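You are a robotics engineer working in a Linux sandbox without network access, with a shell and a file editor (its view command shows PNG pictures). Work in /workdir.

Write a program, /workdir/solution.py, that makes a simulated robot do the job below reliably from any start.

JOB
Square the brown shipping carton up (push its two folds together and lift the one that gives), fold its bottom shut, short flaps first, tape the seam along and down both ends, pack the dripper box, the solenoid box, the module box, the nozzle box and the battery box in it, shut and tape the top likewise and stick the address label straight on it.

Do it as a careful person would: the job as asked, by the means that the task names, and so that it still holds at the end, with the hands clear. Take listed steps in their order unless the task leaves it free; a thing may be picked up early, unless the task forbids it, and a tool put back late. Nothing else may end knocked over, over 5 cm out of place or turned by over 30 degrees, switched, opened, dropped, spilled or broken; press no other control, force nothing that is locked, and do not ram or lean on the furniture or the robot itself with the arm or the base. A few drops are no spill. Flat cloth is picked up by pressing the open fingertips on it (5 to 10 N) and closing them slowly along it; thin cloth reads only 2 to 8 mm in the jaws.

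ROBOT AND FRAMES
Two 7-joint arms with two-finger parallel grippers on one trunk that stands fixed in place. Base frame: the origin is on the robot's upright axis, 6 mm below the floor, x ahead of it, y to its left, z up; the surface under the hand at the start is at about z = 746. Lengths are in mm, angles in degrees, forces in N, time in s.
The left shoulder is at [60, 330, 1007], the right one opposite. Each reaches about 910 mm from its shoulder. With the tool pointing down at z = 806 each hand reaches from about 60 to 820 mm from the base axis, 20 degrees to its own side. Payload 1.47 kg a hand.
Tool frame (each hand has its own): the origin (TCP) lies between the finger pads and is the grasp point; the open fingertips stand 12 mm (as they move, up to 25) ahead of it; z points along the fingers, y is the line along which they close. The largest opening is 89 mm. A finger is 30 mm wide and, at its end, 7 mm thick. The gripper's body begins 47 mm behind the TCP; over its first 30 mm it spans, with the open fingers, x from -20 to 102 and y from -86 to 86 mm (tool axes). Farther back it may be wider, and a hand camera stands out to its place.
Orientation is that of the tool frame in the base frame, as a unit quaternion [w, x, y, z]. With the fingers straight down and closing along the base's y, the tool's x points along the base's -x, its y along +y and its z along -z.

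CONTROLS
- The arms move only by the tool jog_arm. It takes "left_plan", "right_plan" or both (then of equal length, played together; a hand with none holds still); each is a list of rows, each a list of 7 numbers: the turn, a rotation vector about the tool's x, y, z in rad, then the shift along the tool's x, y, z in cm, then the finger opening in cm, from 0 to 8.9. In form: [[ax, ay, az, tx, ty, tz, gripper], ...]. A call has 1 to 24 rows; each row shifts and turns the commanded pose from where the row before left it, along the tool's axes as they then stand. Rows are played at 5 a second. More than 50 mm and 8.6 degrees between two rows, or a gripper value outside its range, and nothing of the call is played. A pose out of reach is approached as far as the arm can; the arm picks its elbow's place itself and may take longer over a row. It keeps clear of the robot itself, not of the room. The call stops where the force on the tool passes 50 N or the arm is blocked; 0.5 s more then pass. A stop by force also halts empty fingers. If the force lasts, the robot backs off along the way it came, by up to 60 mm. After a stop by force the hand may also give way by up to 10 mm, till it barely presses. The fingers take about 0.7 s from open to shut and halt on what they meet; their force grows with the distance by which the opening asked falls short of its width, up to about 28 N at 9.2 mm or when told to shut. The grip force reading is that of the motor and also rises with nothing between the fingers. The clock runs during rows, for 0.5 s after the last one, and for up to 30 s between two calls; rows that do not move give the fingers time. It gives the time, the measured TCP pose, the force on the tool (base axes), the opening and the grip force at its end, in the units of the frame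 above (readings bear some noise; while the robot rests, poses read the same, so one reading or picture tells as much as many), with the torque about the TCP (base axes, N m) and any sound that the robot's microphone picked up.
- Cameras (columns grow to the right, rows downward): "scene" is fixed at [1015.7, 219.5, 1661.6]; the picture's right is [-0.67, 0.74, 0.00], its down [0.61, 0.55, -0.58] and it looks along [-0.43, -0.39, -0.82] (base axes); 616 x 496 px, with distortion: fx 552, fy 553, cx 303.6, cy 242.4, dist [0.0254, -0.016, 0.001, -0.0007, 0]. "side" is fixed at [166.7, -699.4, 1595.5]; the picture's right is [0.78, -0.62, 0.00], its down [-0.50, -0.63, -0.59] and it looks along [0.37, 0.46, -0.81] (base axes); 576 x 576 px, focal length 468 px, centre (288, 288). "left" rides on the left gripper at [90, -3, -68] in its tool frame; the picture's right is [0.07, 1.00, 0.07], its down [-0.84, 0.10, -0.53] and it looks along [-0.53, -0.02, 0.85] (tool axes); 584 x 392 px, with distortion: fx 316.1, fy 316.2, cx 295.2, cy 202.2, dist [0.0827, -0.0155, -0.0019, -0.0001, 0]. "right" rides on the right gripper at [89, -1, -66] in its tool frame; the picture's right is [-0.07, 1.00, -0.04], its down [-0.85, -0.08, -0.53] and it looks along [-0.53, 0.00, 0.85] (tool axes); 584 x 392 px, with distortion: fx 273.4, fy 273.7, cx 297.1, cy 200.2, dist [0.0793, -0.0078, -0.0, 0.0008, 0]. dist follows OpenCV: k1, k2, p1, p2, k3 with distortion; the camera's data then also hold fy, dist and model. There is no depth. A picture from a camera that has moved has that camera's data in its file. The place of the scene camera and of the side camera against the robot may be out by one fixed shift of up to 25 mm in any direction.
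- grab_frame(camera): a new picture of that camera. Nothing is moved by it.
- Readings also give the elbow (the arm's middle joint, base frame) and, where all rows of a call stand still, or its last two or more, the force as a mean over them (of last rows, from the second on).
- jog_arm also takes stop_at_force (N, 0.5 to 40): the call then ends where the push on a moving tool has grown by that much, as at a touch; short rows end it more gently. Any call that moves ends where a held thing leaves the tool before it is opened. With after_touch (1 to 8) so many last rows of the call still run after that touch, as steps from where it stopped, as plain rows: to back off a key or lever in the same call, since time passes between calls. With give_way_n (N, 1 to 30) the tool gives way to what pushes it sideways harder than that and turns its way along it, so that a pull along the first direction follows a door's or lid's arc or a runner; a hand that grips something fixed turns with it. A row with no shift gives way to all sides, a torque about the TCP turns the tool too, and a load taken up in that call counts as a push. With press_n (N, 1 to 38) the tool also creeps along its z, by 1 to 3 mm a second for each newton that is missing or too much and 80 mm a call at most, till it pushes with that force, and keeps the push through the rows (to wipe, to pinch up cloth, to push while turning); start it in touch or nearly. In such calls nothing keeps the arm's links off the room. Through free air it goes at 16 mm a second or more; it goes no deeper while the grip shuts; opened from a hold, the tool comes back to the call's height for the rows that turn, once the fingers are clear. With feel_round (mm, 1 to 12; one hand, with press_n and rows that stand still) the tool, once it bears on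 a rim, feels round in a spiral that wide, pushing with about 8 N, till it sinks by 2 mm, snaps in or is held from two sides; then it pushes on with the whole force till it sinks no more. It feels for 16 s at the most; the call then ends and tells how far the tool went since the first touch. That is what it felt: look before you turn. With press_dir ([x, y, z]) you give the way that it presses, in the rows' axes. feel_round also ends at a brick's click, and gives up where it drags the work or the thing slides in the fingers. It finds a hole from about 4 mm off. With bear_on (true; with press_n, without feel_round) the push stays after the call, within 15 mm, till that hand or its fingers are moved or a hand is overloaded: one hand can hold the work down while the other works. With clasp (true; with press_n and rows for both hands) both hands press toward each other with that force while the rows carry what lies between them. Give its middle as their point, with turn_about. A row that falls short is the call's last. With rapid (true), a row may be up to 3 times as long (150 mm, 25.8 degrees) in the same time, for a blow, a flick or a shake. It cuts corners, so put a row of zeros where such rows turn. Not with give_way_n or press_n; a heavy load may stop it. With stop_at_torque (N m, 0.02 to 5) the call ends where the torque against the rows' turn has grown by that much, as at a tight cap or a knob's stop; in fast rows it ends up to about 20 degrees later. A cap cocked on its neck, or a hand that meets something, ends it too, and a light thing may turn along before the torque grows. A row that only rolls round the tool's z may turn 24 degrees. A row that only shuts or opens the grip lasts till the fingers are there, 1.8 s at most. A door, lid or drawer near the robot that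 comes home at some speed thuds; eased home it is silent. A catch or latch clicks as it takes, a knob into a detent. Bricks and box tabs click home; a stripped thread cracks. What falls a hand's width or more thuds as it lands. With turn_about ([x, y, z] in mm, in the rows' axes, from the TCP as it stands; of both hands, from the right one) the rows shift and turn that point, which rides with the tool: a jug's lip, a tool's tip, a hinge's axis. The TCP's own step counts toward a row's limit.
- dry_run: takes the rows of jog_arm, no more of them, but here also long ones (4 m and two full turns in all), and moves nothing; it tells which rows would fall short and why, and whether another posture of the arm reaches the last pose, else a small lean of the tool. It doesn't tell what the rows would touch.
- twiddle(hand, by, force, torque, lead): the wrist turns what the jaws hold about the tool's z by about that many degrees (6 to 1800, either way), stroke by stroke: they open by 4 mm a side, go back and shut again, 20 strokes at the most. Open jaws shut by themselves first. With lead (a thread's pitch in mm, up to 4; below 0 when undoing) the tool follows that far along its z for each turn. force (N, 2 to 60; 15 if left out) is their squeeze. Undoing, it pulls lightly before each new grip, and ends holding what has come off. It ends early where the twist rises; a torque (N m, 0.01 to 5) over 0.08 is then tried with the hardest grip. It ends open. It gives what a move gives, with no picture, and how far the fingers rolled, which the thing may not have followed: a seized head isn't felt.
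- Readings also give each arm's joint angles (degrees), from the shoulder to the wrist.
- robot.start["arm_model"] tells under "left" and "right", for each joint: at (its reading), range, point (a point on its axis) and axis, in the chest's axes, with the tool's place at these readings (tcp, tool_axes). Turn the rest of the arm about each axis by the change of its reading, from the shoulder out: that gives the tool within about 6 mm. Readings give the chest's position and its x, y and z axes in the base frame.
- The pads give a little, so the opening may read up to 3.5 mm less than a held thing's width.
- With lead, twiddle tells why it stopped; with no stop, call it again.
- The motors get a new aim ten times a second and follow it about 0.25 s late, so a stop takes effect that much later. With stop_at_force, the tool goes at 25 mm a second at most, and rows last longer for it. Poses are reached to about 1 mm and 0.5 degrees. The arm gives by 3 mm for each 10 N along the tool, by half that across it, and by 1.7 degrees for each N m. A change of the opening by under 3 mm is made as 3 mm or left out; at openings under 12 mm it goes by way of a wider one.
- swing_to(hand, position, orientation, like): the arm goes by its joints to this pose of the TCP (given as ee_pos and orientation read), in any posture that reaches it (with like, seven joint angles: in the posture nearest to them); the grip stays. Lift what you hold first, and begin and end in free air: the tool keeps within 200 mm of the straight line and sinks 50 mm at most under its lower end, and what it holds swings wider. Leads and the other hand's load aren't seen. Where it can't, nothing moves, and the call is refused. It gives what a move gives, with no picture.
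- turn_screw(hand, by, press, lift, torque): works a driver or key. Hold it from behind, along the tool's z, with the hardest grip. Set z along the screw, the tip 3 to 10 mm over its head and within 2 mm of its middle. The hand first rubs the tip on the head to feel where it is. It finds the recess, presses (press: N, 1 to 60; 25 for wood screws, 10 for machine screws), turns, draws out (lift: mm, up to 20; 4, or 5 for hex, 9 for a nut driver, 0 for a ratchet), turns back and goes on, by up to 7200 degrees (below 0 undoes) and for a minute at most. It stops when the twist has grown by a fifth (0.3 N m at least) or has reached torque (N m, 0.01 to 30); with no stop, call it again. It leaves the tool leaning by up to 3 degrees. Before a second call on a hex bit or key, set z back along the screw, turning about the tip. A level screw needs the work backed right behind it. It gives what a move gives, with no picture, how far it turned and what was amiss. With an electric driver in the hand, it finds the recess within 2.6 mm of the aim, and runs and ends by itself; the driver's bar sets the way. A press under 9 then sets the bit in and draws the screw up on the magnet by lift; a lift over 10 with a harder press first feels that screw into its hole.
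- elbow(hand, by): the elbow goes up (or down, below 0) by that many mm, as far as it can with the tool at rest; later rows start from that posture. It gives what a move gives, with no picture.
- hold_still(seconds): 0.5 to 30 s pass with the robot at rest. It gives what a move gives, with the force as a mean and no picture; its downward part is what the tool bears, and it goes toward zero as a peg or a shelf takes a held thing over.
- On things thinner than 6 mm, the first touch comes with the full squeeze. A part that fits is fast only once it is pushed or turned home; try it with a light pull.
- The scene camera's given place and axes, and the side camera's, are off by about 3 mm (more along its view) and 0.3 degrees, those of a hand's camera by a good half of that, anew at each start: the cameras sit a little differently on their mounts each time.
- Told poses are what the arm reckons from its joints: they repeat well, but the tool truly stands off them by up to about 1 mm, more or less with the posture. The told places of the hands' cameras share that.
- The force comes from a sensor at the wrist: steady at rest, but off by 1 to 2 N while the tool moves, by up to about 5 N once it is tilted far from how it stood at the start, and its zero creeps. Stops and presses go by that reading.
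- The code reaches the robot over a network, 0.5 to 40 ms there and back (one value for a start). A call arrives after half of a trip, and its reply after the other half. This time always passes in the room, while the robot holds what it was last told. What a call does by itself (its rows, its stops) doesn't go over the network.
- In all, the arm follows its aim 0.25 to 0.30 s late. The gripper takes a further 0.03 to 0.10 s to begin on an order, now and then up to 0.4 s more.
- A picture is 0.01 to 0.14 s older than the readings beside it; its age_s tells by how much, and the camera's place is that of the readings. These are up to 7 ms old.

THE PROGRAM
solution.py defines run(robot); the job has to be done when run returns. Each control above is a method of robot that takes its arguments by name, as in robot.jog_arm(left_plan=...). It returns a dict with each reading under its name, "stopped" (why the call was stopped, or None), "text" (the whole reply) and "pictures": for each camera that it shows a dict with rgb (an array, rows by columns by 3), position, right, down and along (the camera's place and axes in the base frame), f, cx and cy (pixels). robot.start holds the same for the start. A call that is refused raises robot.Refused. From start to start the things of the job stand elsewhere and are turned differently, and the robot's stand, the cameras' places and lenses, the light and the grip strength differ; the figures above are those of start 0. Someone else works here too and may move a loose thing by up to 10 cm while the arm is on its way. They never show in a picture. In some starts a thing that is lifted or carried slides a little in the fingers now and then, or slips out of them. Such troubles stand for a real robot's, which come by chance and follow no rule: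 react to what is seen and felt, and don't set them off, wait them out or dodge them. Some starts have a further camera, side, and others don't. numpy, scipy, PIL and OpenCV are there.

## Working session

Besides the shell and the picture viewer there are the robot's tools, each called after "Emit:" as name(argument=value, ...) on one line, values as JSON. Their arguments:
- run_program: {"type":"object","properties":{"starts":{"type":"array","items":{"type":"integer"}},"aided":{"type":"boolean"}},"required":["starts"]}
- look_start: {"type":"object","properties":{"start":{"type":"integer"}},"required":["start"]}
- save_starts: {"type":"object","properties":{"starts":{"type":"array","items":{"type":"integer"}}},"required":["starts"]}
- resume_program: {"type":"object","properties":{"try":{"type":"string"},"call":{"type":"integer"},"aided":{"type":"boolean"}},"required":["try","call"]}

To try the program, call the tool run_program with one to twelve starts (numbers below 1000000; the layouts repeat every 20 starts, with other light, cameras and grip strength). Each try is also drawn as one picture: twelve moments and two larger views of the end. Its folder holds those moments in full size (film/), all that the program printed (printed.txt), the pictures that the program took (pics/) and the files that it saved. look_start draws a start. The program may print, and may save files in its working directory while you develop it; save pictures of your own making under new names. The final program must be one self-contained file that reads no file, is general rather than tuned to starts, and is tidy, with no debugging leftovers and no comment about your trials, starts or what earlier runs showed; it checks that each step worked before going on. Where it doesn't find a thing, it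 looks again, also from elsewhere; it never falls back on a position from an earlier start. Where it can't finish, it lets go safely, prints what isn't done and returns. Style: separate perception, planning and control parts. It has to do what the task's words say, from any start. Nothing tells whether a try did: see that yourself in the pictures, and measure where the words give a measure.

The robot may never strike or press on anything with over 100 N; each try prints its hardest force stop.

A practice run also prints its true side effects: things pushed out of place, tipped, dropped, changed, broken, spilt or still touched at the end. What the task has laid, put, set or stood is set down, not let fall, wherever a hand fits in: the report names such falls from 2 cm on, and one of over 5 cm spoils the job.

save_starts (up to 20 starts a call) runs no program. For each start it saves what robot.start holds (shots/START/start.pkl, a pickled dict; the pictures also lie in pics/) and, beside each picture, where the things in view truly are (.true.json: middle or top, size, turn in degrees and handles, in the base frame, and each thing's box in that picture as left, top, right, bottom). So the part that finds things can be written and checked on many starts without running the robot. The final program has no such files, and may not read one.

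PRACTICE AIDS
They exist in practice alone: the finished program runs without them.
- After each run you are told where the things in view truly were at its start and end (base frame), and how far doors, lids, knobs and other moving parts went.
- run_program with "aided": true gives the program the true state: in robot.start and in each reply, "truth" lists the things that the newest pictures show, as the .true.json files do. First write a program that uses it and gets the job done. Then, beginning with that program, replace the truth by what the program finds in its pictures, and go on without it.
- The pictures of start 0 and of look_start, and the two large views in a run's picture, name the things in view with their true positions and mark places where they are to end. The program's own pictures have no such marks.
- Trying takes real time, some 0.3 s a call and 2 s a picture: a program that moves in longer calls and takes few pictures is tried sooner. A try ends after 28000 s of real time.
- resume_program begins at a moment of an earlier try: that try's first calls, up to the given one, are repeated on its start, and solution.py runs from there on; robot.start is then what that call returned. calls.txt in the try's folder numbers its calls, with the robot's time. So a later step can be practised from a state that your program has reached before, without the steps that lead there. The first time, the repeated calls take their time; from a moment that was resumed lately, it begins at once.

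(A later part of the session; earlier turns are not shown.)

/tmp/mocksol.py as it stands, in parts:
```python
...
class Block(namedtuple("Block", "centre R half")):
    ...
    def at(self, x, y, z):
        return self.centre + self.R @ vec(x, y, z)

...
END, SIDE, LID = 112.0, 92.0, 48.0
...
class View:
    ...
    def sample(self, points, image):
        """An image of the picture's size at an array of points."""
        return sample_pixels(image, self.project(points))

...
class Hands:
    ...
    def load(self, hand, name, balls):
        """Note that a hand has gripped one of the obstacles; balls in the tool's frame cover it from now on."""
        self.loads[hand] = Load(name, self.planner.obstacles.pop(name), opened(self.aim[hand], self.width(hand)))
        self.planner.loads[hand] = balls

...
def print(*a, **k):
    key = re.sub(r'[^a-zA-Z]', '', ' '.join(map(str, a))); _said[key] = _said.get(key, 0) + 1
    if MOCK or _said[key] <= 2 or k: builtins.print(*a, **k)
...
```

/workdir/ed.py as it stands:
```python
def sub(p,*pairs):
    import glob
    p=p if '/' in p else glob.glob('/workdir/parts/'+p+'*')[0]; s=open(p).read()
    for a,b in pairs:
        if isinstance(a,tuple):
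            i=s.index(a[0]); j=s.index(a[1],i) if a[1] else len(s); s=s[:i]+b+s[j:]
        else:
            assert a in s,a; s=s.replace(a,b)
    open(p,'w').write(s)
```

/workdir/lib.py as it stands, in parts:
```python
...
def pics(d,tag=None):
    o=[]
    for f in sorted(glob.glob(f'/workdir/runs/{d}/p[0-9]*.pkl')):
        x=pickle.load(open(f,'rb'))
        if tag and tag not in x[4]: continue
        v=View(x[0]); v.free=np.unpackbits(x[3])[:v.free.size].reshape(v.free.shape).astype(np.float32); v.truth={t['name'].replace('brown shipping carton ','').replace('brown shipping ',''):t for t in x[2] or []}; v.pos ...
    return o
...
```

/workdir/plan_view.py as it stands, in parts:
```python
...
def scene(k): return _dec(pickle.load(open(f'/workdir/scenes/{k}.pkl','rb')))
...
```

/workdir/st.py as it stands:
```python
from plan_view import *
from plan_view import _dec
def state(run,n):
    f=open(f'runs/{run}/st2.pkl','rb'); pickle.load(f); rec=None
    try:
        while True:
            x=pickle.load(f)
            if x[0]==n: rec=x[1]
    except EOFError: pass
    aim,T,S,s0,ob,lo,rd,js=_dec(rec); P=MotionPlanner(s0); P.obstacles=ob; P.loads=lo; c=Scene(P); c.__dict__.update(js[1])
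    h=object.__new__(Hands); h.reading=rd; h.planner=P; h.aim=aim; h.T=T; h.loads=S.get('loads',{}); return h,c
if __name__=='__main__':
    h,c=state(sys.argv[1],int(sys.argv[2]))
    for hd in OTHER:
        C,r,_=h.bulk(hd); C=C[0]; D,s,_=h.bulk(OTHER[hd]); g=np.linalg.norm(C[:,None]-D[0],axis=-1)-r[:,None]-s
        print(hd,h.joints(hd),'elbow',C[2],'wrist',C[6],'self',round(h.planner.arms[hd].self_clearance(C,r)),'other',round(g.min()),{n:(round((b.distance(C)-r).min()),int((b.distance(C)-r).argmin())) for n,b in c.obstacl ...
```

View /workdir/v/a.png

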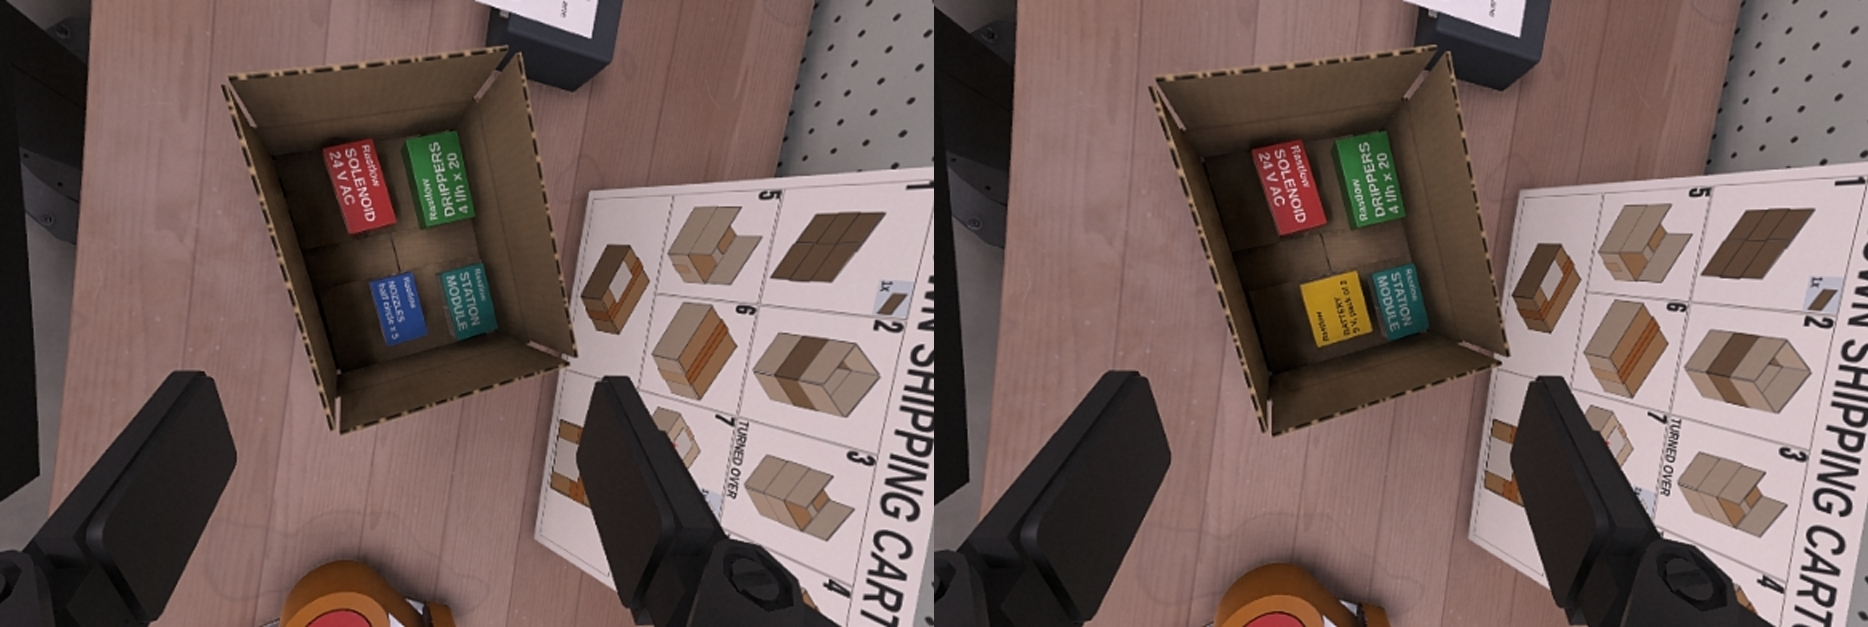

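```bash
cd /workdir && cat > unused.py <<'EOF'
import ast,glob,re
s=''.join(open(f).read() for f in sorted(glob.glob('parts/*.py'))); t=ast.parse(s); names=set()
for n in ast.walk(t):
    if isinstance(n,(ast.FunctionDef,ast.ClassDef)): names.add(n.name)
    elif isinstance(n,ast.Name) and isinstance(n.ctx,ast.Store): names.add(n.id)
    elif isinstance(n,ast.Attribute) and isinstance(n.ctx,ast.Store): names.add(n.attr)
    elif isinstance(n,ast.alias): names.add(n.asname or n.name)
print('once:',[n for n in names if len(re.findall(r'\b'+n+r'\b',s))<2])
for f in ast.walk(t):
    if isinstance(f,ast.FunctionDef):
        st={n.id for n in ast.walk(f) if isinstance(n,ast.Name) and isinstance(n.ctx,ast.Store)}|{a.arg for a in f.args.args}
        ld={n.id for n in ast.walk(f) if isinstance(n,ast.Name) and isinstance(n.ctx,ast.Load)}
        if st-ld-{'_','self'}: print(f.name,st-ld-{'_','self'})
L=s.split('\n'); print(len(L),'lines; longest',sorted(map(len,L))[-5:])
print('blank:',[i+1 for i,l in enumerate(L) if re.match(r'(def|class) ',l) and (L[i-1] or L[i-2]) and not L[i-1].startswith('@') and not L[i-2].startswith('# ==')])
EOF
python3 unused.py; python3 -c "
import json,glob
t=json.load(open(glob.glob('shots/0/pics/*scene.true.json')[0])); 
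print([x for x in (t if isinstance(t,list) else t.get('things',t.values())) if 'label' in str(x)[:60]])" | cut -c1-700
```

```text
once: []
2517 lines; longest [136, 136, 139, 139, 145]
blank: []
[{'name': 'address label', 'centre': [750.0, -39.0, 821.0], 'size': [91.0, 114.0, 0.0], 'yaw': -84.0, 'tilt': 0, 'foot_top_z': [821.0, 822.0], 'box': [252, 312, 339, 397]}]
```

Emit:
run_program(starts=[79,83,86,98], aided=true)

```text
start 79: the program ran to its end; ended at 917 s after 547 calls; force stops 0; side effects: none; picture: runs/081_start79/film.png
truly, at the start (base frame, mm): brown shipping carton middle [513.0, -2.0, 739.0], turned -57.0 degrees; dripper box middle [422.0, 332.0, 757.0], turned -93.0 degrees; brown shipping carton inside top [480.0, -24.0, 831.0], turned -57.0 degrees; solenoid box middle [538.0, 336.0, 759.0], turned -45.0 degrees; module box middle [296.0, 354.0, 754.0], turned -122.0 degrees; nozzle box middle [410.0, 243.0, 752.0], turned 85.0 degrees; battery box middle [334.0, 189.0, 748.0], turned -95.0 degrees; address label middle [659.0, 276.0, 812.0], turned -105.0 degrees; brown shipping carton left bottom flap middle [429.0, -34.0, 746.0], turned to 0.0 degrees (shut 90.0, open 0.0); brown shipping carton front bottom flap middle [437.0, -53.0, 739.0], turned to 0.0 degrees (shut 90.0, open 0.0); brown shipping carton left wall middle [502.0, 14.0, 746.0], turned to 2.0 degrees (shut 90.0, open 0.0); brown shipping carton left top flap middle [575.0, 63.0, 746.0], turned to 0.0 degrees (shut 90.0, open 0.0); brown shipping carton back bottom flap middle [536.0, -203.0, 749.0], turned to 0.0 degrees (shut 90.0, open 0.0); brown shipping carton front top flap middle [590.0, 48.0, 739.0], turned to 0.0 degrees (shut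 90.0, open 0.0); brown shipping carton back wall middle [612.0, -153.0, 749.0], turned to 178.0 degrees (shut 90.0, open 0.0); brown shipping carton right bottom flap middle [551.0, -218.0, 742.0], turned to -0.0 degrees (shut 90.0, open 0.0)
truly, at the end (base frame, mm): brown shipping carton middle [544.0, -163.0, 784.0], turned -84.0 degrees; dripper box middle [505.0, -107.0, 765.0], turned 96.0 degrees; brown shipping carton inside top [453.0, -172.0, 745.0], turned -84.0 degrees; solenoid box middle [426.0, -115.0, 767.0], turned 96.0 degrees; module box middle [514.0, -223.0, 762.0], turned -84.0 degrees; nozzle box middle [443.0, -230.0, 760.0], turned 97.0 degrees; battery box middle [447.0, -227.0, 786.0], turned -85.0 degrees; address label middle [407.0, -174.0, 832.0], turned -174.0 degrees; brown shipping carton back top flap middle [406.0, -170.0, 830.0], turned to 90.2 degrees (shut 90.0, open 0.0); brown shipping carton left top flap middle [444.0, -103.0, 826.0], turned to 89.9 degrees (shut 90.0, open 0.0); brown shipping carton front top flap middle [498.0, -167.0, 830.0], turned to 90.2 degrees (shut 90.0, open 0.0); brown shipping carton right top flap middle [461.0, -235.0, 826.0], turned to 89.9 degrees (shut 90.0, open 0.0); brown shipping carton left wall middle [441.0, -58.0, 784.0], turned to 91.9 degrees (shut 90.0, open 0.0); brown shipping carton back wall middle [361.0, -175.0, 784.0], turned to 88.1 degrees (shut 90.0, open 0.0); brown shipping carton left bottom flap middle [444.0, -103.0, 743.0], turned to 89.7 degrees (shut 90.0, open 0.0); brown shipping carton back bottom flap middle [406.0, -170.0, 739.0], turned to 90.0 degrees (shut 90.0, open 0.0)
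truly, parts that move: brown shipping carton left bottom flap turns from 90 (shut) to 0 (open) degrees: 0 at the start, 0 to 115.8 on the way, 89.7 at the end; brown shipping carton front bottom flap turns from 90 (shut) to 0 (open) degrees: 0 at the start, 0 to 90.3 on the way, 90 at the end; brown shipping carton left wall turns from 90 (shut) to 0 (open) degrees: 2 at the start, 2 to 135 on the way, 91.9 at the end; brown shipping carton left top flap turns from 90 (shut) to 0 (open) degrees: 0 at the start, 0 to 96.9 on the way, 89.9 at the end; brown shipping carton back bottom flap turns from 90 (shut) to 0 (open) degrees: 0 at the start, -0.8 to 90.3 on the way, 90 at the end; brown shipping carton front top flap turns from 90 (shut) to 0 (open) degrees: 0 at the start, -0.8 to 90.3 on the way, 90.2 at the end; brown shipping carton back wall turns from 90 (shut) to 0 (open) degrees: 178 at the start, 45 to 178 on the way, 88.1 at the end; brown shipping carton right bottom flap turns from 90 (shut) to 0 (open) degrees: -0 at the start, -0.1 to 115.6 on the way, 89.7 at the end
#13 surv; #55 squa; #72 stan; #117 fold;   gun [-3.4  0.2 15.3]
#178 {'heard': 'snap'}
  fit taped [0.78] [1.3 1.5] [ 0.3 -3. ]
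#195 tape; #227 turn; #252 drip; #280 sole; #303 REFUSED swing_to it found no way there; nothing moved
#315 modu; #347 nozz; #370 batt; #410 fold; #474 {'heard': 'snap'}
#491 tape; #495 swing posture off by 23
#545 stic; #547 end, real 1147s cpu 41s

start 83: the program ran to its end; ended at 918 s after 572 calls; force stops 0; side effects: none; picture: runs/081_start83/film.png
truly, at the start (base frame, mm): brown shipping carton middle [497.0, -46.0, 741.0], turned -62.0 degrees; dripper box middle [673.0, 161.0, 761.0], turned 104.0 degrees; brown shipping carton inside top [462.0, -64.0, 833.0], turned -62.0 degrees; solenoid box middle [487.0, 274.0, 763.0], turned -43.0 degrees; module box middle [341.0, 185.0, 758.0], turned 37.0 degrees; nozzle box middle [314.0, 289.0, 755.0], turned -80.0 degrees; battery box middle [490.0, 144.0, 751.0], turned -137.0 degrees; address label middle [620.0, 275.0, 814.0], turned -79.0 degrees; label feeder middle [645.0, 280.0, 777.0], turned -79.0 degrees; brown shipping carton left bottom flap middle [410.0, -69.0, 748.0], turned to 0.0 degrees (shut 90.0, open 0.0); brown shipping carton front bottom flap middle [416.0, -88.0, 741.0], turned to 0.0 degrees (shut 90.0, open 0.0); brown shipping carton left wall middle [488.0, -28.0, 748.0], turned to 2.0 degrees (shut 90.0, open 0.0); brown shipping carton left top flap middle [565.0, 12.0, 748.0], turned to 0.0 degrees (shut 90.0, open 0.0); brown shipping carton front top flap middle [578.0, -4.0, 741.0], turned to 0.0 degrees (shut 90.0, open 0.0); brown shipping carton back bottom flap middle [499.0, -248.0, 751.0], turned to 0.0 degrees (shut 90.0, open 0.0); brown shipping carton back wall middle [580.0, -206.0, 751.0], turned to 178.0 degrees (shut 90.0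, open 0.0)
truly, at the end (base frame, mm): brown shipping carton middle [542.0, -158.0, 787.0], turned -85.0 degrees; dripper box middle [500.0, -105.0, 768.0], turned -86.0 degrees; brown shipping carton inside top [451.0, -166.0, 747.0], turned -85.0 degrees; solenoid box middle [409.0, -112.0, 770.0], turned 96.0 degrees; module box middle [507.0, -225.0, 765.0], turned 96.0 degrees; nozzle box middle [433.0, -225.0, 763.0], turned -85.0 degrees; battery box middle [437.0, -227.0, 791.0], turned -85.0 degrees; address label middle [406.0, -170.0, 834.0], turned -176.0 degrees; brown shipping carton back top flap middle [405.0, -169.0, 832.0], turned to 90.2 degrees (shut 90.0, open 0.0); brown shipping carton left top flap middle [445.0, -100.0, 828.0], turned to 89.9 degrees (shut 90.0, open 0.0); brown shipping carton front top flap middle [497.0, -162.0, 832.0], turned to 90.2 degrees (shut 90.0, open 0.0); brown shipping carton right top flap middle [456.0, -232.0, 828.0], turned to 89.9 degrees (shut 90.0, open 0.0); brown shipping carton left wall middle [441.0, -54.0, 787.0], turned to 90.1 degrees (shut 90.0, open 0.0); brown shipping carton back wall middle [359.0, -173.0, 787.0], turned to 89.9 degrees (shut 90.0, open 0.0); brown shipping carton left bottom flap middle [445.0, -100.0, 745.0], turned to 89.7 degrees (shut 90.0, open 0.0); brown shipping carton back bottom flap middle [405.0, -169.0, 741.0], turned to 90.0 degrees (shut 90.0, open 0.0)
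truly, parts that move: brown shipping carton left bottom flap turns from 90 (shut) to 0 (open) degrees: 0 at the start, 0 to 115.7 on the way, 89.7 at the end; brown shipping carton front bottom flap turns from 90 (shut) to 0 (open) degrees: 0 at the start, 0 to 90.3 on the way, 90 at the end; brown shipping carton left wall turns from 90 (shut) to 0 (open) degrees: 2 at the start, 2 to 135 on the way, 90.1 at the end; brown shipping carton left top flap turns from 90 (shut) to 0 (open) degrees: 0 at the start, 0 to 98 on the way, 89.9 at the end; brown shipping carton front top flap turns from 90 (shut) to 0 (open) degrees: 0 at the start, -0.5 to 90.3 on the way, 90.2 at the end; brown shipping carton back bottom flap turns from 90 (shut) to 0 (open) degrees: 0 at the start, -1.1 to 90.3 on the way, 90 at the end; brown shipping carton back wall turns from 90 (shut) to 0 (open) degrees: 178 at the start, 45 to 178 on the way, 89.9 at the end; brown shipping carton right bottom flap turns from 90 (shut) to 0 (open) degrees: -0 at the start, -0.2 to 116.2 on the way, 89.7 at the end
#14 surv; #48 squa; #51 swing posture off by 21
#65 stan; #111 fold; #179 {'heard': 'snap'}
#198 tape; #228 turn; #254 drip; #284 sole; #310 modu; trying again: the nozzle box has been moved
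#331 {'right hand out of reach, approached as far as the arm can': 'row 11 (row 11: the arm is stretched; short by 5.0 mm and 0.0 degrees)'}
#359 nozz; #383 batt; #425 fold; #486 {'heard': 'rip, snap, rip'}
#487 {'heard': 'snap'}
#505 tape; #570 stic; #572 end, real 1171s cpu 44s

start 86: the program ran to its end; ended at 974 s after 555 calls; force stops 0; side effects: none; picture: runs/081_start86/film.png
truly, at the start (base frame, mm): brown shipping carton middle [529.0, -159.0, 743.0], turned -104.0 degrees; dripper box middle [491.0, 277.0, 761.0], turned 178.0 degrees; brown shipping carton inside top [490.0, -150.0, 835.0], turned -104.0 degrees; solenoid box middle [490.0, 43.0, 763.0], turned -84.0 degrees; module box middle [422.0, 151.0, 758.0], turned -18.0 degrees; nozzle box middle [810.0, 47.0, 756.0], turned 137.0 degrees; battery box middle [389.0, -8.0, 752.0], turned 170.0 degrees; address label middle [589.0, 67.0, 817.0], turned -92.0 degrees; brown shipping carton left bottom flap middle [448.0, -119.0, 750.0], turned to 0.0 degrees (shut 90.0, open 0.0); brown shipping carton back bottom flap middle [397.0, -312.0, 754.0], turned to 0.0 degrees (shut 90.0, open 0.0); brown shipping carton front bottom flap middle [440.0, -137.0, 743.0], turned to 0.0 degrees (shut 90.0, open 0.0); brown shipping carton right bottom flap middle [396.0, -333.0, 746.0], turned to -0.0 degrees (shut 90.0, open 0.0); brown shipping carton left wall middle [533.0, -139.0, 750.0], turned to 2.0 degrees (shut 90.0, open 0.0); brown shipping carton back wall middle [486.0, -334.0, 754.0], turned to 178.0 degrees (shut 90.0, open 0.0); brown shipping carton right wall middle [481.0, -354.0, 746.0], turned to 2.0 degrees (shut 90.0, open 0.0); brown shipping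 carton left top flap middle [618.0, -160.0, 750.0], turned to 0.0 degrees (shut 90.0, open 0.0)
truly, at the end (base frame, mm): brown shipping carton middle [542.0, -221.0, 789.0], turned -84.0 degrees; dripper box middle [501.0, -168.0, 769.0], turned -82.0 degrees; brown shipping carton inside top [451.0, -230.0, 749.0], turned -84.0 degrees; solenoid box middle [423.0, -173.0, 770.0], turned 97.0 degrees; module box middle [409.0, -294.0, 766.0], turned -84.0 degrees; nozzle box middle [480.0, -264.0, 763.0], turned 96.0 degrees; battery box middle [479.0, -269.0, 789.0], turned 96.0 degrees; address label middle [409.0, -236.0, 837.0], turned -174.0 degrees; brown shipping carton back top flap middle [405.0, -232.0, 835.0], turned to 90.2 degrees (shut 90.0, open 0.0); brown shipping carton left top flap middle [443.0, -163.0, 831.0], turned to 89.9 degrees (shut 90.0, open 0.0); brown shipping carton front top flap middle [497.0, -225.0, 835.0], turned to 90.2 degrees (shut 90.0, open 0.0); brown shipping carton right top flap middle [458.0, -295.0, 831.0], turned to 89.9 degrees (shut 90.0, open 0.0); brown shipping carton left wall middle [439.0, -118.0, 789.0], turned to 90.8 degrees (shut 90.0, open 0.0); brown shipping carton back wall middle [359.0, -237.0, 789.0], turned to 89.2 degrees (shut 90.0, open 0.0); brown shipping carton left bottom flap middle [443.0, -163.0, 747.0], turned to 89.7 degrees (shut 90.0, open 0.0); brown shipping carton back bottom flap middle [405.0, -232.0, 743.0], turned to 90.0 degrees (shut 90.0, open 0.0)
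truly, parts that move: brown shipping carton left bottom flap turns from 90 (shut) to 0 (open) degrees: 0 at the start, 0 to 115 on the way, 89.7 at the end; brown shipping carton back bottom flap turns from 90 (shut) to 0 (open) degrees: 0 at the start, -1.7 to 90.3 on the way, 90 at the end; brown shipping carton front bottom flap turns from 90 (shut) to 0 (open) degrees: 0 at the start, 0 to 90.3 on the way, 90 at the end; brown shipping carton right bottom flap turns from 90 (shut) to 0 (open) degrees: -0 at the start, -0 to 116.8 on the way, 89.7 at the end; brown shipping carton left wall turns from 90 (shut) to 0 (open) degrees: 2 at the start, 2 to 135 on the way, 90.8 at the end; brown shipping carton back wall turns from 90 (shut) to 0 (open) degrees: 178 at the start, 45 to 178 on the way, 89.2 at the end; brown shipping carton right wall turns from 90 (shut) to 0 (open) degrees: 2 at the start, 2 to 135 on the way, 90.8 at the end; brown shipping carton left top flap turns from 90 (shut) to 0 (open) degrees: 0 at the start, 0 to 99.5 on the way, 89.9 at the end
#12 surv;   chose room to square 13 ([505.0, -242.0], -114)
  fit tube [0.81] [-7.9 31. ] [ 9.7 -5.1]
#50 squa;   chose place to work  13 ([480.0, -165.0], -80)
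#65 stan; #108 fold; #173 {'heard': 'snap'}
#193 tape; #223 turn; #256 drip;   chose way to get hol 20 
#299 sole; #325 modu; #354 nozz; #380 batt; #420 fold; #483 {'heard': 'snap'}
#503 tape; #553 stic; #555 end, real 1273s cpu 72s

start 98: the program ran to its end; ended at 919 s after 541 calls; force stops 0; side effects: none; picture: runs/081_start98/film.png
truly, at the start (base frame, mm): brown shipping carton middle [560.0, -305.0, 734.0], turned -108.0 degrees; dripper box middle [434.0, 7.0, 752.0], turned 85.0 degrees; brown shipping carton inside top [523.0, -293.0, 826.0], turned -108.0 degrees; solenoid box middle [522.0, 0.0, 754.0], turned -86.0 degrees; module box middle [542.0, 174.0, 749.0], turned -106.0 degrees; nozzle box middle [539.0, -108.0, 747.0], turned 141.0 degrees; battery box middle [409.0, -92.0, 743.0], turned -88.0 degrees; address label middle [700.0, -69.0, 808.0], turned -112.0 degrees; brown shipping carton left bottom flap middle [483.0, -259.0, 741.0], turned to 0.0 degrees (shut 90.0, open 0.0); brown shipping carton front bottom flap middle [473.0, -277.0, 734.0], turned to 0.0 degrees (shut 90.0, open 0.0); brown shipping carton back bottom flap middle [419.0, -449.0, 744.0], turned to 0.0 degrees (shut 90.0, open 0.0); brown shipping carton left wall middle [566.0, -285.0, 741.0], turned to 2.0 degrees (shut 90.0, open 0.0); brown shipping carton right bottom flap middle [417.0, -469.0, 737.0], turned to -0.0 degrees (shut 90.0, open 0.0); brown shipping carton back wall middle [506.0, -476.0, 744.0], turned to 178.0 degrees (shut 90.0, open 0.0); brown shipping carton right wall middle [500.0, -496.0, 737.0], turned to 2.0 degrees (shut 90.0, open 0.0); brown shipping carton left top flap middle [650.0, -312.0, 741.0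], turned to 0.0 degrees (shut 90.0, open 0.0)
truly, at the end (base frame, mm): brown shipping carton middle [530.0, -319.0, 780.0], turned -89.0 degrees; dripper box middle [495.0, -259.0, 759.0], turned -90.0 degrees; brown shipping carton inside top [438.0, -320.0, 740.0], turned -89.0 degrees; solenoid box middle [413.0, -255.0, 761.0], turned 91.0 degrees; module box middle [401.0, -378.0, 756.0], turned 92.0 degrees; nozzle box middle [468.0, -359.0, 754.0], turned 91.0 degrees; battery box middle [464.0, -360.0, 779.0], turned -89.0 degrees; address label middle [394.0, -322.0, 828.0], turned -179.0 degrees; brown shipping carton back top flap middle [392.0, -317.0, 825.0], turned to 90.2 degrees (shut 90.0, open 0.0); brown shipping carton left top flap middle [436.0, -252.0, 822.0], turned to 89.9 degrees (shut 90.0, open 0.0); brown shipping carton front top flap middle [484.0, -319.0, 825.0], turned to 90.2 degrees (shut 90.0, open 0.0); brown shipping carton right top flap middle [440.0, -384.0, 822.0], turned to 89.9 degrees (shut 90.0, open 0.0); brown shipping carton left wall middle [436.0, -206.0, 780.0], turned to 91.2 degrees (shut 90.0, open 0.0); brown shipping carton back wall middle [346.0, -318.0, 780.0], turned to 88.8 degrees (shut 90.0, open 0.0); brown shipping carton left bottom flap middle [436.0, -252.0, 738.0], turned to 89.7 degrees (shut 90.0, open 0.0); brown shipping carton back bottom flap middle [392.0, -317.0, 734.0], turned to 90.0 degrees (shut 90.0, open 0.0)
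truly, parts that move: brown shipping carton left bottom flap turns from 90 (shut) to 0 (open) degrees: 0 at the start, 0 to 114.6 on the way, 89.7 at the end; brown shipping carton front bottom flap turns from 90 (shut) to 0 (open) degrees: 0 at the start, 0 to 90.3 on the way, 90 at the end; brown shipping carton back bottom flap turns from 90 (shut) to 0 (open) degrees: 0 at the start, -1 to 90.3 on the way, 90 at the end; brown shipping carton left wall turns from 90 (shut) to 0 (open) degrees: 2 at the start, 2 to 135 on the way, 91.2 at the end; brown shipping carton right bottom flap turns from 90 (shut) to 0 (open) degrees: -0 at the start, -0.7 to 118 on the way, 89.7 at the end; brown shipping carton back wall turns from 90 (shut) to 0 (open) degrees: 178 at the start, 45 to 178 on the way, 88.8 at the end; brown shipping carton right wall turns from 90 (shut) to 0 (open) degrees: 2 at the start, 2 to 135 on the way, 91.2 at the end; brown shipping carton left top flap turns from 90 (shut) to 0 (open) degrees: 0 at the start, 0 to 97.6 on the way, 89.9 at the end
#13 surv; #55 squa; #68 stan; #111 fold; #129 swing posture off by 27
#130 swing posture off by 23
#181 {'heard': 'snap'}
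#202 tape;   chose room to turn t 14 ([435.0, -315.0], -90)
#234 turn; #256 drip; #283 sole; #311 modu; #334 nozz; #356 batt; #400 fold; #462 {'heard': 'snap'}
#479 tape; #539 stic; #541 end, real 1224s cpu 76s
```

```bash
cd /workdir; cat > tablen.py <<'EOF'
from st import *
import sys
for d in sorted(x.split('/')[-1] for g in sys.argv[1:] for x in glob.glob('runs/'+g)):
    o=[]
    for v in [v for v in pics(d,'tape_holds') if 'carton' not in v.tag][:2]:
        n=int(v.file.split('/p')[-1][:4]); h,c=state(d,n); C=c.carton; nn=C.R[:,1]; s=-1 if 'left' in v.file else 1
        rows=np.array([np.linspace(C.at(s*END,0,LID-10),C.at(s*END,0,LID-90),81)+nn*k*48 for k in (-1,0,1)])
        a,t,b=v.sample(rows,cv2.blur(v.tones[...,1:].sum(-1),(5,5))); o.append(f"{'LR'[s>0]}{10+np.argmax(t<np.minimum(a,b)+.15)}")
    print(d[:3],d[9:],*o,end=' | ')
EOF
python3 tablen.py '066*' '069*' '076*' '078*' '080*' '081*'
```

```text
066 69 L63 R66 | 066 70 L67 R71 | 066 71 L70 R67 | 066 73 L67 R66 | 069 75 L65 R64 | 069 76 L67 R65 | 069 78 L70 R64 | 069 91 | 076 111 L66 R59 | 076 61 L70 R62 | 076 65 L68 R73 | 076 96 L64 R39 | 078 62 L65 R10 | 078 66 L67 R47 | 078 68 L67 R76 | 078 93 L10 R60 | 080 64 L68 R64 | 080 74 L68 R68 | 080 77 L66 R69 | 080 92 L74 R55 | 081 79 L67 R71 | 081 83 L70 R72 | 081 86 L65 R66 | 081 98 L73 R61 | 
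```

```bash
cd /workdir && python3 - <<'EOF'
from ed import sub
sub('40',("    WALL, TAB, STEEP, SHALLOW = END + 14, -45.0, 85, 42","    WALL, START, FINISH, STEEP, SHALLOW = END + 14, -45.0, -42.0, 85, 42"),
("((55, 40), (30, self.TAB), (7, self.TAB))","((55, 40), (30, self.START), (7, self.START))"),
("np.linspace(self.TAB, -6, 4)","np.linspace(self.START, -6, 4)"),
("np.linspace(-18, self.TAB, 3)","np.linspace(-18, self.FINISH, 3)"),
("((150, self.TAB, self.SHALLOW)","((150, self.FINISH, self.SHALLOW)"))
EOF
grep -n "TAB" parts/*.py; cat parts/*.py > solution.py; python3 -m py_compile solution.py; cp solution.py final_v1.py
```

```text
(no output)
```

Emit:
run_program(starts=[301,305,309,310])

```text
start 301: the program ran to its end; ended at 1089 s after 599 calls; force stops 0; side effects: none; picture: runs/082_start301/film.png
truly, at the start (base frame, mm): brown shipping carton middle [401.0, -197.0, 737.0], turned -103.0 degrees; dripper box middle [300.0, -6.0, 754.0], turned 99.0 degrees; brown shipping carton inside top [363.0, -188.0, 829.0], turned -103.0 degrees; solenoid box middle [373.0, -3.0, 756.0], turned 80.0 degrees; module box middle [399.0, 205.0, 751.0], turned 153.0 degrees; nozzle box middle [310.0, 227.0, 749.0], turned -1.0 degrees; battery box middle [580.0, -64.0, 746.0], turned 138.0 degrees; address label middle [575.0, 93.0, 810.0], turned -90.0 degrees; label feeder middle [601.0, 94.0, 773.0], turned -90.0 degrees; brown shipping carton left wall middle [406.0, -177.0, 744.0], turned to 2.0 degrees (shut 90.0, open 0.0); brown shipping carton back wall middle [361.0, -372.0, 747.0], turned to 178.0 degrees (shut 90.0, open 0.0); brown shipping carton left bottom flap middle [320.0, -157.0, 744.0], turned to 0.0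 degrees (shut 90.0, open 0.0); brown shipping carton left top flap middle [491.0, -197.0, 744.0], turned to 0.0 degrees (shut 90.0, open 0.0); brown shipping carton front bottom flap middle [312.0, -176.0, 737.0], turned to 0.0 degrees (shut 90.0, open 0.0); brown shipping carton front top flap middle [490.0, -217.0, 737.0], turned to 0.0 degrees (shut 90.0, open 0.0); brown shipping carton back bottom flap middle [272.0, -351.0, 747.0], turned to 0.0 degrees (shut 90.0, open 0.0)
truly, at the end (base frame, mm): brown shipping carton middle [541.0, -244.0, 782.0], turned -79.0 degrees; dripper box middle [488.0, -197.0, 761.0], turned -79.0 degrees; brown shipping carton inside top [451.0, -261.0, 743.0], turned -79.0 degrees; solenoid box middle [402.0, -208.0, 763.0], turned -79.0 degrees; module box middle [427.0, -326.0, 759.0], turned 102.0 degrees; nozzle box middle [484.0, -272.0, 756.0], turned -78.0 degrees; battery box middle [479.0, -268.0, 781.0], turned 101.0 degrees; address label middle [408.0, -266.0, 830.0], turned -168.0 degrees; brown shipping carton left top flap middle [438.0, -195.0, 824.0], turned to 89.9 degrees (shut 90.0, open 0.0); brown shipping carton back top flap middle [405.0, -267.0, 828.0], turned to 90.2 degrees (shut 90.0, open 0.0); brown shipping carton front top flap middle [496.0, -253.0, 828.0], turned to 90.2 degrees (shut 90.0, open 0.0); brown shipping carton right top flap middle [464.0, -325.0, 824.0], turned to 89.9 degrees (shut 90.0, open 0.0); brown shipping carton left wall middle [430.0, -150.0, 782.0], turned to 90.8 degrees (shut 90.0, open 0.0); brown shipping carton back wall middle [360.0, -276.0, 782.0], turned to 89.2 degrees (shut 90.0, open 0.0); brown shipping carton left bottom flap middle [438.0, -195.0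, 741.0], turned to 89.7 degrees (shut 90.0, open 0.0); brown shipping carton back bottom flap middle [405.0, -267.0, 737.0], turned to 90.0 degrees (shut 90.0, open 0.0)
truly, parts that move: brown shipping carton left wall turns from 90 (shut) to 0 (open) degrees: 2 at the start, 2 to 135 on the way, 90.8 at the end; brown shipping carton back wall turns from 90 (shut) to 0 (open) degrees: 178 at the start, 45 to 178 on the way, 89.2 at the end; brown shipping carton left bottom flap turns from 90 (shut) to 0 (open) degrees: 0 at the start, 0 to 113.8 on the way, 89.7 at the end; brown shipping carton left top flap turns from 90 (shut) to 0 (open) degrees: 0 at the start, 0 to 97.8 on the way, 89.9 at the end; brown shipping carton front bottom flap turns from 90 (shut) to 0 (open) degrees: 0 at the start, 0 to 90.3 on the way, 90 at the end; brown shipping carton front top flap turns from 90 (shut) to 0 (open) degrees: 0 at the start, -1.6 to 90.3 on the way, 90.2 at the end; brown shipping carton back bottom flap turns from 90 (shut) to 0 (open) degrees: 0 at the start, -1.2 to 90.3 on the way, 90 at the end; brown shipping carton right top flap turns from 90 (shut) to 0 (open) degrees: -0 at the start, -0.7 to 99.2 on the way, 89.9 at the end
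trying again: not to be seen: dripper
trying again: the fingers have come down on something at the solenoid box
the carton is packed, taped and labelled

start 305: the program ran to its end; ended at 846 s after 523 calls; force stops 0; side effects: none; picture: runs/082_start305/film.png
truly, at the start (base frame, mm): brown shipping carton middle [517.0, -98.0, 732.0], turned -99.0 degrees; dripper box middle [347.0, 263.0, 750.0], turned 35.0 degrees; brown shipping carton inside top [478.0, -92.0, 824.0], turned -99.0 degrees; solenoid box middle [455.0, 98.0, 752.0], turned -31.0 degrees; module box middle [568.0, 205.0, 747.0], turned 33.0 degrees; nozzle box middle [321.0, 79.0, 745.0], turned -41.0 degrees; battery box middle [331.0, -18.0, 741.0], turned -171.0 degrees; address label middle [648.0, 110.0, 806.0], turned -90.0 degrees; brown shipping carton back bottom flap middle [399.0, -262.0, 742.0], turned to 0.0 degrees (shut 90.0, open 0.0); brown shipping carton left bottom flap middle [433.0, -65.0, 739.0], turned to 0.0 degrees (shut 90.0, open 0.0); brown shipping carton front bottom flap middle [427.0, -84.0, 732.0], turned to 0.0 degrees (shut 90.0, open 0.0); brown shipping carton back wall middle [490.0, -276.0, 742.0], turned to 178.0 degrees (shut 90.0, open 0.0); brown shipping carton left wall middle [520.0, -78.0, 739.0], turned to 2.0 degrees (shut 90.0, open 0.0); brown shipping carton right bottom flap middle [400.0, -282.0, 735.0], turned to -0.0 degrees (shut 90.0, open 0.0); brown shipping carton right wall middle [486.0, -296.0, 735.0], turned to 2.0 degrees (shut 90.0, open 0.0); brown shipping carton left top flap middle [606.0, -91.0, 739.0], turned to 0.0 degrees (shut 90.0, open 0.0)
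truly, at the end (base frame, mm): brown shipping carton middle [606.0, -182.0, 778.0], turned -90.0 degrees; dripper box middle [576.0, -122.0, 757.0], turned -90.0 degrees; brown shipping carton inside top [515.0, -182.0, 738.0], turned -90.0 degrees; solenoid box middle [569.0, -243.0, 759.0], turned -90.0 degrees; module box middle [495.0, -228.0, 754.0], turned -91.0 degrees; nozzle box middle [510.0, -125.0, 752.0], turned 90.0 degrees; battery box middle [512.0, -125.0, 778.0], turned 90.0 degrees; address label middle [469.0, -181.0, 825.0], turned -180.0 degrees; brown shipping carton back top flap middle [468.0, -182.0, 823.0], turned to 90.2 degrees (shut 90.0, open 0.0); brown shipping carton left top flap middle [514.0, -116.0, 820.0], turned to 89.9 degrees (shut 90.0, open 0.0); brown shipping carton front top flap middle [561.0, -182.0, 823.0], turned to 90.2 degrees (shut 90.0, open 0.0); brown shipping carton right top flap middle [515.0, -248.0, 820.0], turned to 89.9 degrees (shut 90.0, open 0.0); brown shipping carton left wall middle [514.0, -70.0, 778.0], turned to 90.1 degrees (shut 90.0, open 0.0); brown shipping carton back wall middle [423.0, -182.0, 778.0], turned to 89.9 degrees (shut 90.0, open 0.0); brown shipping carton left bottom flap middle [514.0, -116.0, 736.0], turned to 89.7 degrees (shut 90.0, open 0.0); brown shipping carton back bottom flap middle [468.0, -182.0, 732.0], turned to 90.0 degrees (shut 90.0, open 0.0)
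truly, parts that move: brown shipping carton back bottom flap turns from 90 (shut) to 0 (open) degrees: 0 at the start, -0.5 to 90.3 on the way, 90 at the end; brown shipping carton left bottom flap turns from 90 (shut) to 0 (open) degrees: 0 at the start, -0.1 to 114.9 on the way, 89.7 at the end; brown shipping carton front bottom flap turns from 90 (shut) to 0 (open) degrees: 0 at the start, 0 to 90.3 on the way, 90 at the end; brown shipping carton back wall turns from 90 (shut) to 0 (open) degrees: 178 at the start, 45 to 178 on the way, 89.9 at the end; brown shipping carton left wall turns from 90 (shut) to 0 (open) degrees: 2 at the start, 2 to 135 on the way, 90.1 at the end; brown shipping carton right bottom flap turns from 90 (shut) to 0 (open) degrees: -0 at the start, -0.4 to 118.4 on the way, 89.7 at the end; brown shipping carton right wall turns from 90 (shut) to 0 (open) degrees: 2 at the start, 2 to 135 on the way, 90.1 at the end; brown shipping carton left top flap turns from 90 (shut) to 0 (open) degrees: 0 at the start, 0 to 98.3 on the way, 89.9 at the end
the carton is packed, taped and labelled

start 309: the program ran to its end; ended at 890 s after 539 calls; force stops 0; side effects: none; picture: runs/082_start309/film.png
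truly, at the start (base frame, mm): brown shipping carton middle [452.0, -217.0, 739.0], turned -102.0 degrees; dripper box middle [412.0, 201.0, 759.0], turned 101.0 degrees; brown shipping carton inside top [413.0, -209.0, 831.0], turned -102.0 degrees; solenoid box middle [573.0, 178.0, 761.0], turned -36.0 degrees; module box middle [389.0, 84.0, 755.0], turned -73.0 degrees; nozzle box middle [364.0, -49.0, 753.0], turned -88.0 degrees; battery box middle [557.0, 83.0, 749.0], turned 38.0 degrees; address label middle [654.0, 23.0, 813.0], turned -94.0 degrees; brown shipping carton left bottom flap middle [370.0, -179.0, 746.0], turned to 0.0 degrees (shut 90.0, open 0.0); brown shipping carton left wall middle [456.0, -197.0, 746.0], turned to 2.0 degrees (shut 90.0, open 0.0); brown shipping carton front bottom flap middle [362.0, -198.0, 739.0], turned to 0.0 degrees (shut 90.0, open 0.0); brown shipping carton left top flap middle [541.0, -216.0, 746.0], turned to 0.0 degrees (shut 90.0, open 0.0); brown shipping carton back bottom flap middle [325.0, -374.0, 750.0], turned to 0.0 degrees (shut 90.0, open 0.0); brown shipping carton back wall middle [414.0, -393.0, 750.0], turned to 178.0 degrees (shut 90.0, open 0.0); brown shipping carton front top flap middle [541.0, -236.0, 739.0], turned to 0.0 degrees (shut 90.0, open 0.0); label feeder middle [680.0, 21.0, 775.0], turned -94.0 degrees
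truly, at the end (base frame, mm): brown shipping carton middle [529.0, -243.0, 785.0], turned -79.0 degrees; brown shipping carton inside top [439.0, -260.0, 745.0], turned -79.0 degrees; module box middle [407.0, -204.0, 763.0], turned 102.0 degrees; nozzle box middle [420.0, -279.0, 760.0], turned -82.0 degrees; address label middle [483.0, -250.0, 832.0], turned -169.0 degrees; brown shipping carton left top flap middle [426.0, -194.0, 827.0], turned to 89.9 degrees (shut 90.0, open 0.0); brown shipping carton front top flap middle [484.0, -252.0, 830.0], turned to 90.2 degrees (shut 90.0, open 0.0); brown shipping carton back top flap middle [393.0, -266.0, 831.0], turned to 90.2 degrees (shut 90.0, open 0.0); brown shipping carton right top flap middle [452.0, -324.0, 827.0], turned to 89.9 degrees (shut 90.0, open 0.0); brown shipping carton left wall middle [418.0, -149.0, 785.0], turned to 90.8 degrees (shut 90.0, open 0.0); brown shipping carton back wall middle [348.0, -274.0, 785.0], turned to 89.2 degrees (shut 90.0, open 0.0); brown shipping carton left bottom flap middle [426.0, -194.0, 743.0], turned to 89.7 degrees (shut 90.0, open 0.0); brown shipping carton right wall middle [459.0, -369.0, 785.0], turned to 90.8 degrees (shut 90.0, open 0.0); brown shipping carton front bottom flap middle [484.0, -252.0, 739.0], turned to 90.0 degrees (shut 90.0, open 0.0); brown shipping carton back bottom flap middle [393.0, -266.0, 739.0], turned to 90.0 degrees (shut 90.0, open 0.0); label feeder middle [680.0, 21.0, 775.0], turned -94.0 degrees
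truly, parts that move: brown shipping carton left bottom flap turns from 90 (shut) to 0 (open) degrees: 0 at the start, 0 to 113.2 on the way, 89.7 at the end; brown shipping carton left wall turns from 90 (shut) to 0 (open) degrees: 2 at the start, 2 to 135 on the way, 90.8 at the end; brown shipping carton front bottom flap turns from 90 (shut) to 0 (open) degrees: 0 at the start, 0 to 90.3 on the way, 90 at the end; brown shipping carton left top flap turns from 90 (shut) to 0 (open) degrees: 0 at the start, 0 to 99.5 on the way, 89.9 at the end; brown shipping carton back bottom flap turns from 90 (shut) to 0 (open) degrees: 0 at the start, -1.4 to 90.3 on the way, 90 at the end; brown shipping carton back wall turns from 90 (shut) to 0 (open) degrees: 178 at the start, 45 to 178 on the way, 89.2 at the end; brown shipping carton front top flap turns from 90 (shut) to 0 (open) degrees: 0 at the start, -1.8 to 90.3 on the way, 90.2 at the end; brown shipping carton back top flap turns from 90 (shut) to 0 (open) degrees: 0 at the start, -0.1 to 90.3 on the way, 90.2 at the end
the carton is packed, taped and labelled

start 310: the program ran to its end; ended at 104 s after 30 calls; force stops 0; side effects: none; picture: runs/082_start310/film.png
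truly, at the start (base frame, mm): brown shipping carton middle [565.0, -74.0, 747.0], turned -46.0 degrees; dripper box middle [529.0, 202.0, 764.0], turned -148.0 degrees; brown shipping carton inside top [537.0, -102.0, 838.0], turned -46.0 degrees; solenoid box middle [431.0, 136.0, 765.0], turned -68.0 degrees; module box middle [447.0, 363.0, 761.0], turned -95.0 degrees; nozzle box middle [448.0, 236.0, 759.0], turned -56.0 degrees; battery box middle [602.0, 315.0, 755.0], turned 112.0 degrees; address label middle [686.0, 202.0, 820.0], turned -100.0 degrees; brown shipping carton left bottom flap middle [488.0, -120.0, 754.0], turned to 0.0 degrees (shut 90.0, open 0.0); brown shipping carton front bottom flap middle [499.0, -138.0, 747.0], turned to 0.0 degrees (shut 90.0, open 0.0); brown shipping carton left wall middle [551.0, -60.0, 754.0], turned to 2.0 degrees (shut 90.0, open 0.0); brown shipping carton back bottom flap middle [625.0, -267.0, 757.0], turned to 0.0 degrees (shut 90.0, open 0.0); brown shipping carton back wall middle [690.0, -203.0, 757.0], turned to 178.0 degrees (shut 90.0, open 0.0); brown shipping carton left top flap middle [614.0, 1.0, 754.0], turned to 0.0 degrees (shut 90.0, open 0.0); brown shipping carton front top flap middle [631.0, -10.0, 747.0], turned to 0.0 degrees (shut 90.0, open 0.0); brown shipping carton back top flap middle [756.0, -140.0, 757.0], turned to 0.0 degrees (shut 90.0, open 0.0)
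truly, at the end (base frame, mm): brown shipping carton middle [565.0, -74.0, 747.0], turned -46.0 degrees; dripper box middle [529.0, 202.0, 764.0], turned -148.0 degrees; brown shipping carton inside top [537.0, -102.0, 838.0], turned -46.0 degrees; solenoid box middle [431.0, 136.0, 765.0], turned -68.0 degrees; module box middle [447.0, 363.0, 761.0], turned -95.0 degrees; nozzle box middle [448.0, 236.0, 759.0], turned -56.0 degrees; battery box middle [602.0, 315.0, 755.0], turned 112.0 degrees; address label middle [686.0, 202.0, 820.0], turned -100.0 degrees; brown shipping carton left wall middle [551.0, -60.0, 754.0], turned to 2.0 degrees (shut 90.0, open 0.0); brown shipping carton left top flap middle [614.0, 1.0, 754.0], turned to 0.0 degrees (shut 90.0, open 0.0); brown shipping carton left bottom flap middle [488.0, -120.0, 754.0], turned to 0.0 degrees (shut 90.0, open 0.0); brown shipping carton front top flap middle [631.0, -10.0, 747.0], turned to 0.0 degrees (shut 90.0, open 0.0); brown shipping carton back wall middle [690.0, -203.0, 757.0], turned to 178.0 degrees (shut 90.0, open 0.0); brown shipping carton front bottom flap middle [499.0, -138.0, 747.0], turned to 0.0 degrees (shut 90.0, open 0.0); brown shipping carton back bottom flap middle [625.0, -267.0, 757.0], turned to 0.0 degrees (shut 90.0, open 0.0); brown shipping carton back top flap middle [756.0, -140.0, 757.0], turned to 0.0 degrees (shut 90.0, open 0.0)
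truly, parts that move: brown shipping carton left bottom flap turns from 90 (shut) to 0 (open) degrees: 0 at the start, 0 to 0 on the way, 0 at the end; brown shipping carton front bottom flap turns from 90 (shut) to 0 (open) degrees: 0 at the start, 0 to 0 on the way, 0 at the end; brown shipping carton left wall turns from 90 (shut) to 0 (open) degrees: 2 at the start, 2 to 2 on the way, 2 at the end; brown shipping carton back bottom flap turns from 90 (shut) to 0 (open) degrees: 0 at the start, 0 to 0 on the way, 0 at the end; brown shipping carton back wall turns from 90 (shut) to 0 (open) degrees: 178 at the start, 178 to 178 on the way, 178 at the end; brown shipping carton left top flap turns from 90 (shut) to 0 (open) degrees: 0 at the start, 0 to 0 on the way, 0 at the end; brown shipping carton front top flap turns from 90 (shut) to 0 (open) degrees: 0 at the start, 0 to 0 on the way, 0 at the end; brown shipping carton back top flap turns from 90 (shut) to 0 (open) degrees: 0 at the start, 0 to 0 on the way, 0 at the end
trying again: there is no room to square the carton
trying again: there is no room to square the carton
gave up: there is no room to square the carton
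not done: square the carton; stand the carton up; fold the bottom shut; tape the bottom; turn the carton over; pack the dripper box; pack the solenoid box; pack the module box; pack the nozzle box; pack the battery box; fold the top shut; tape the top; stick the label on
```

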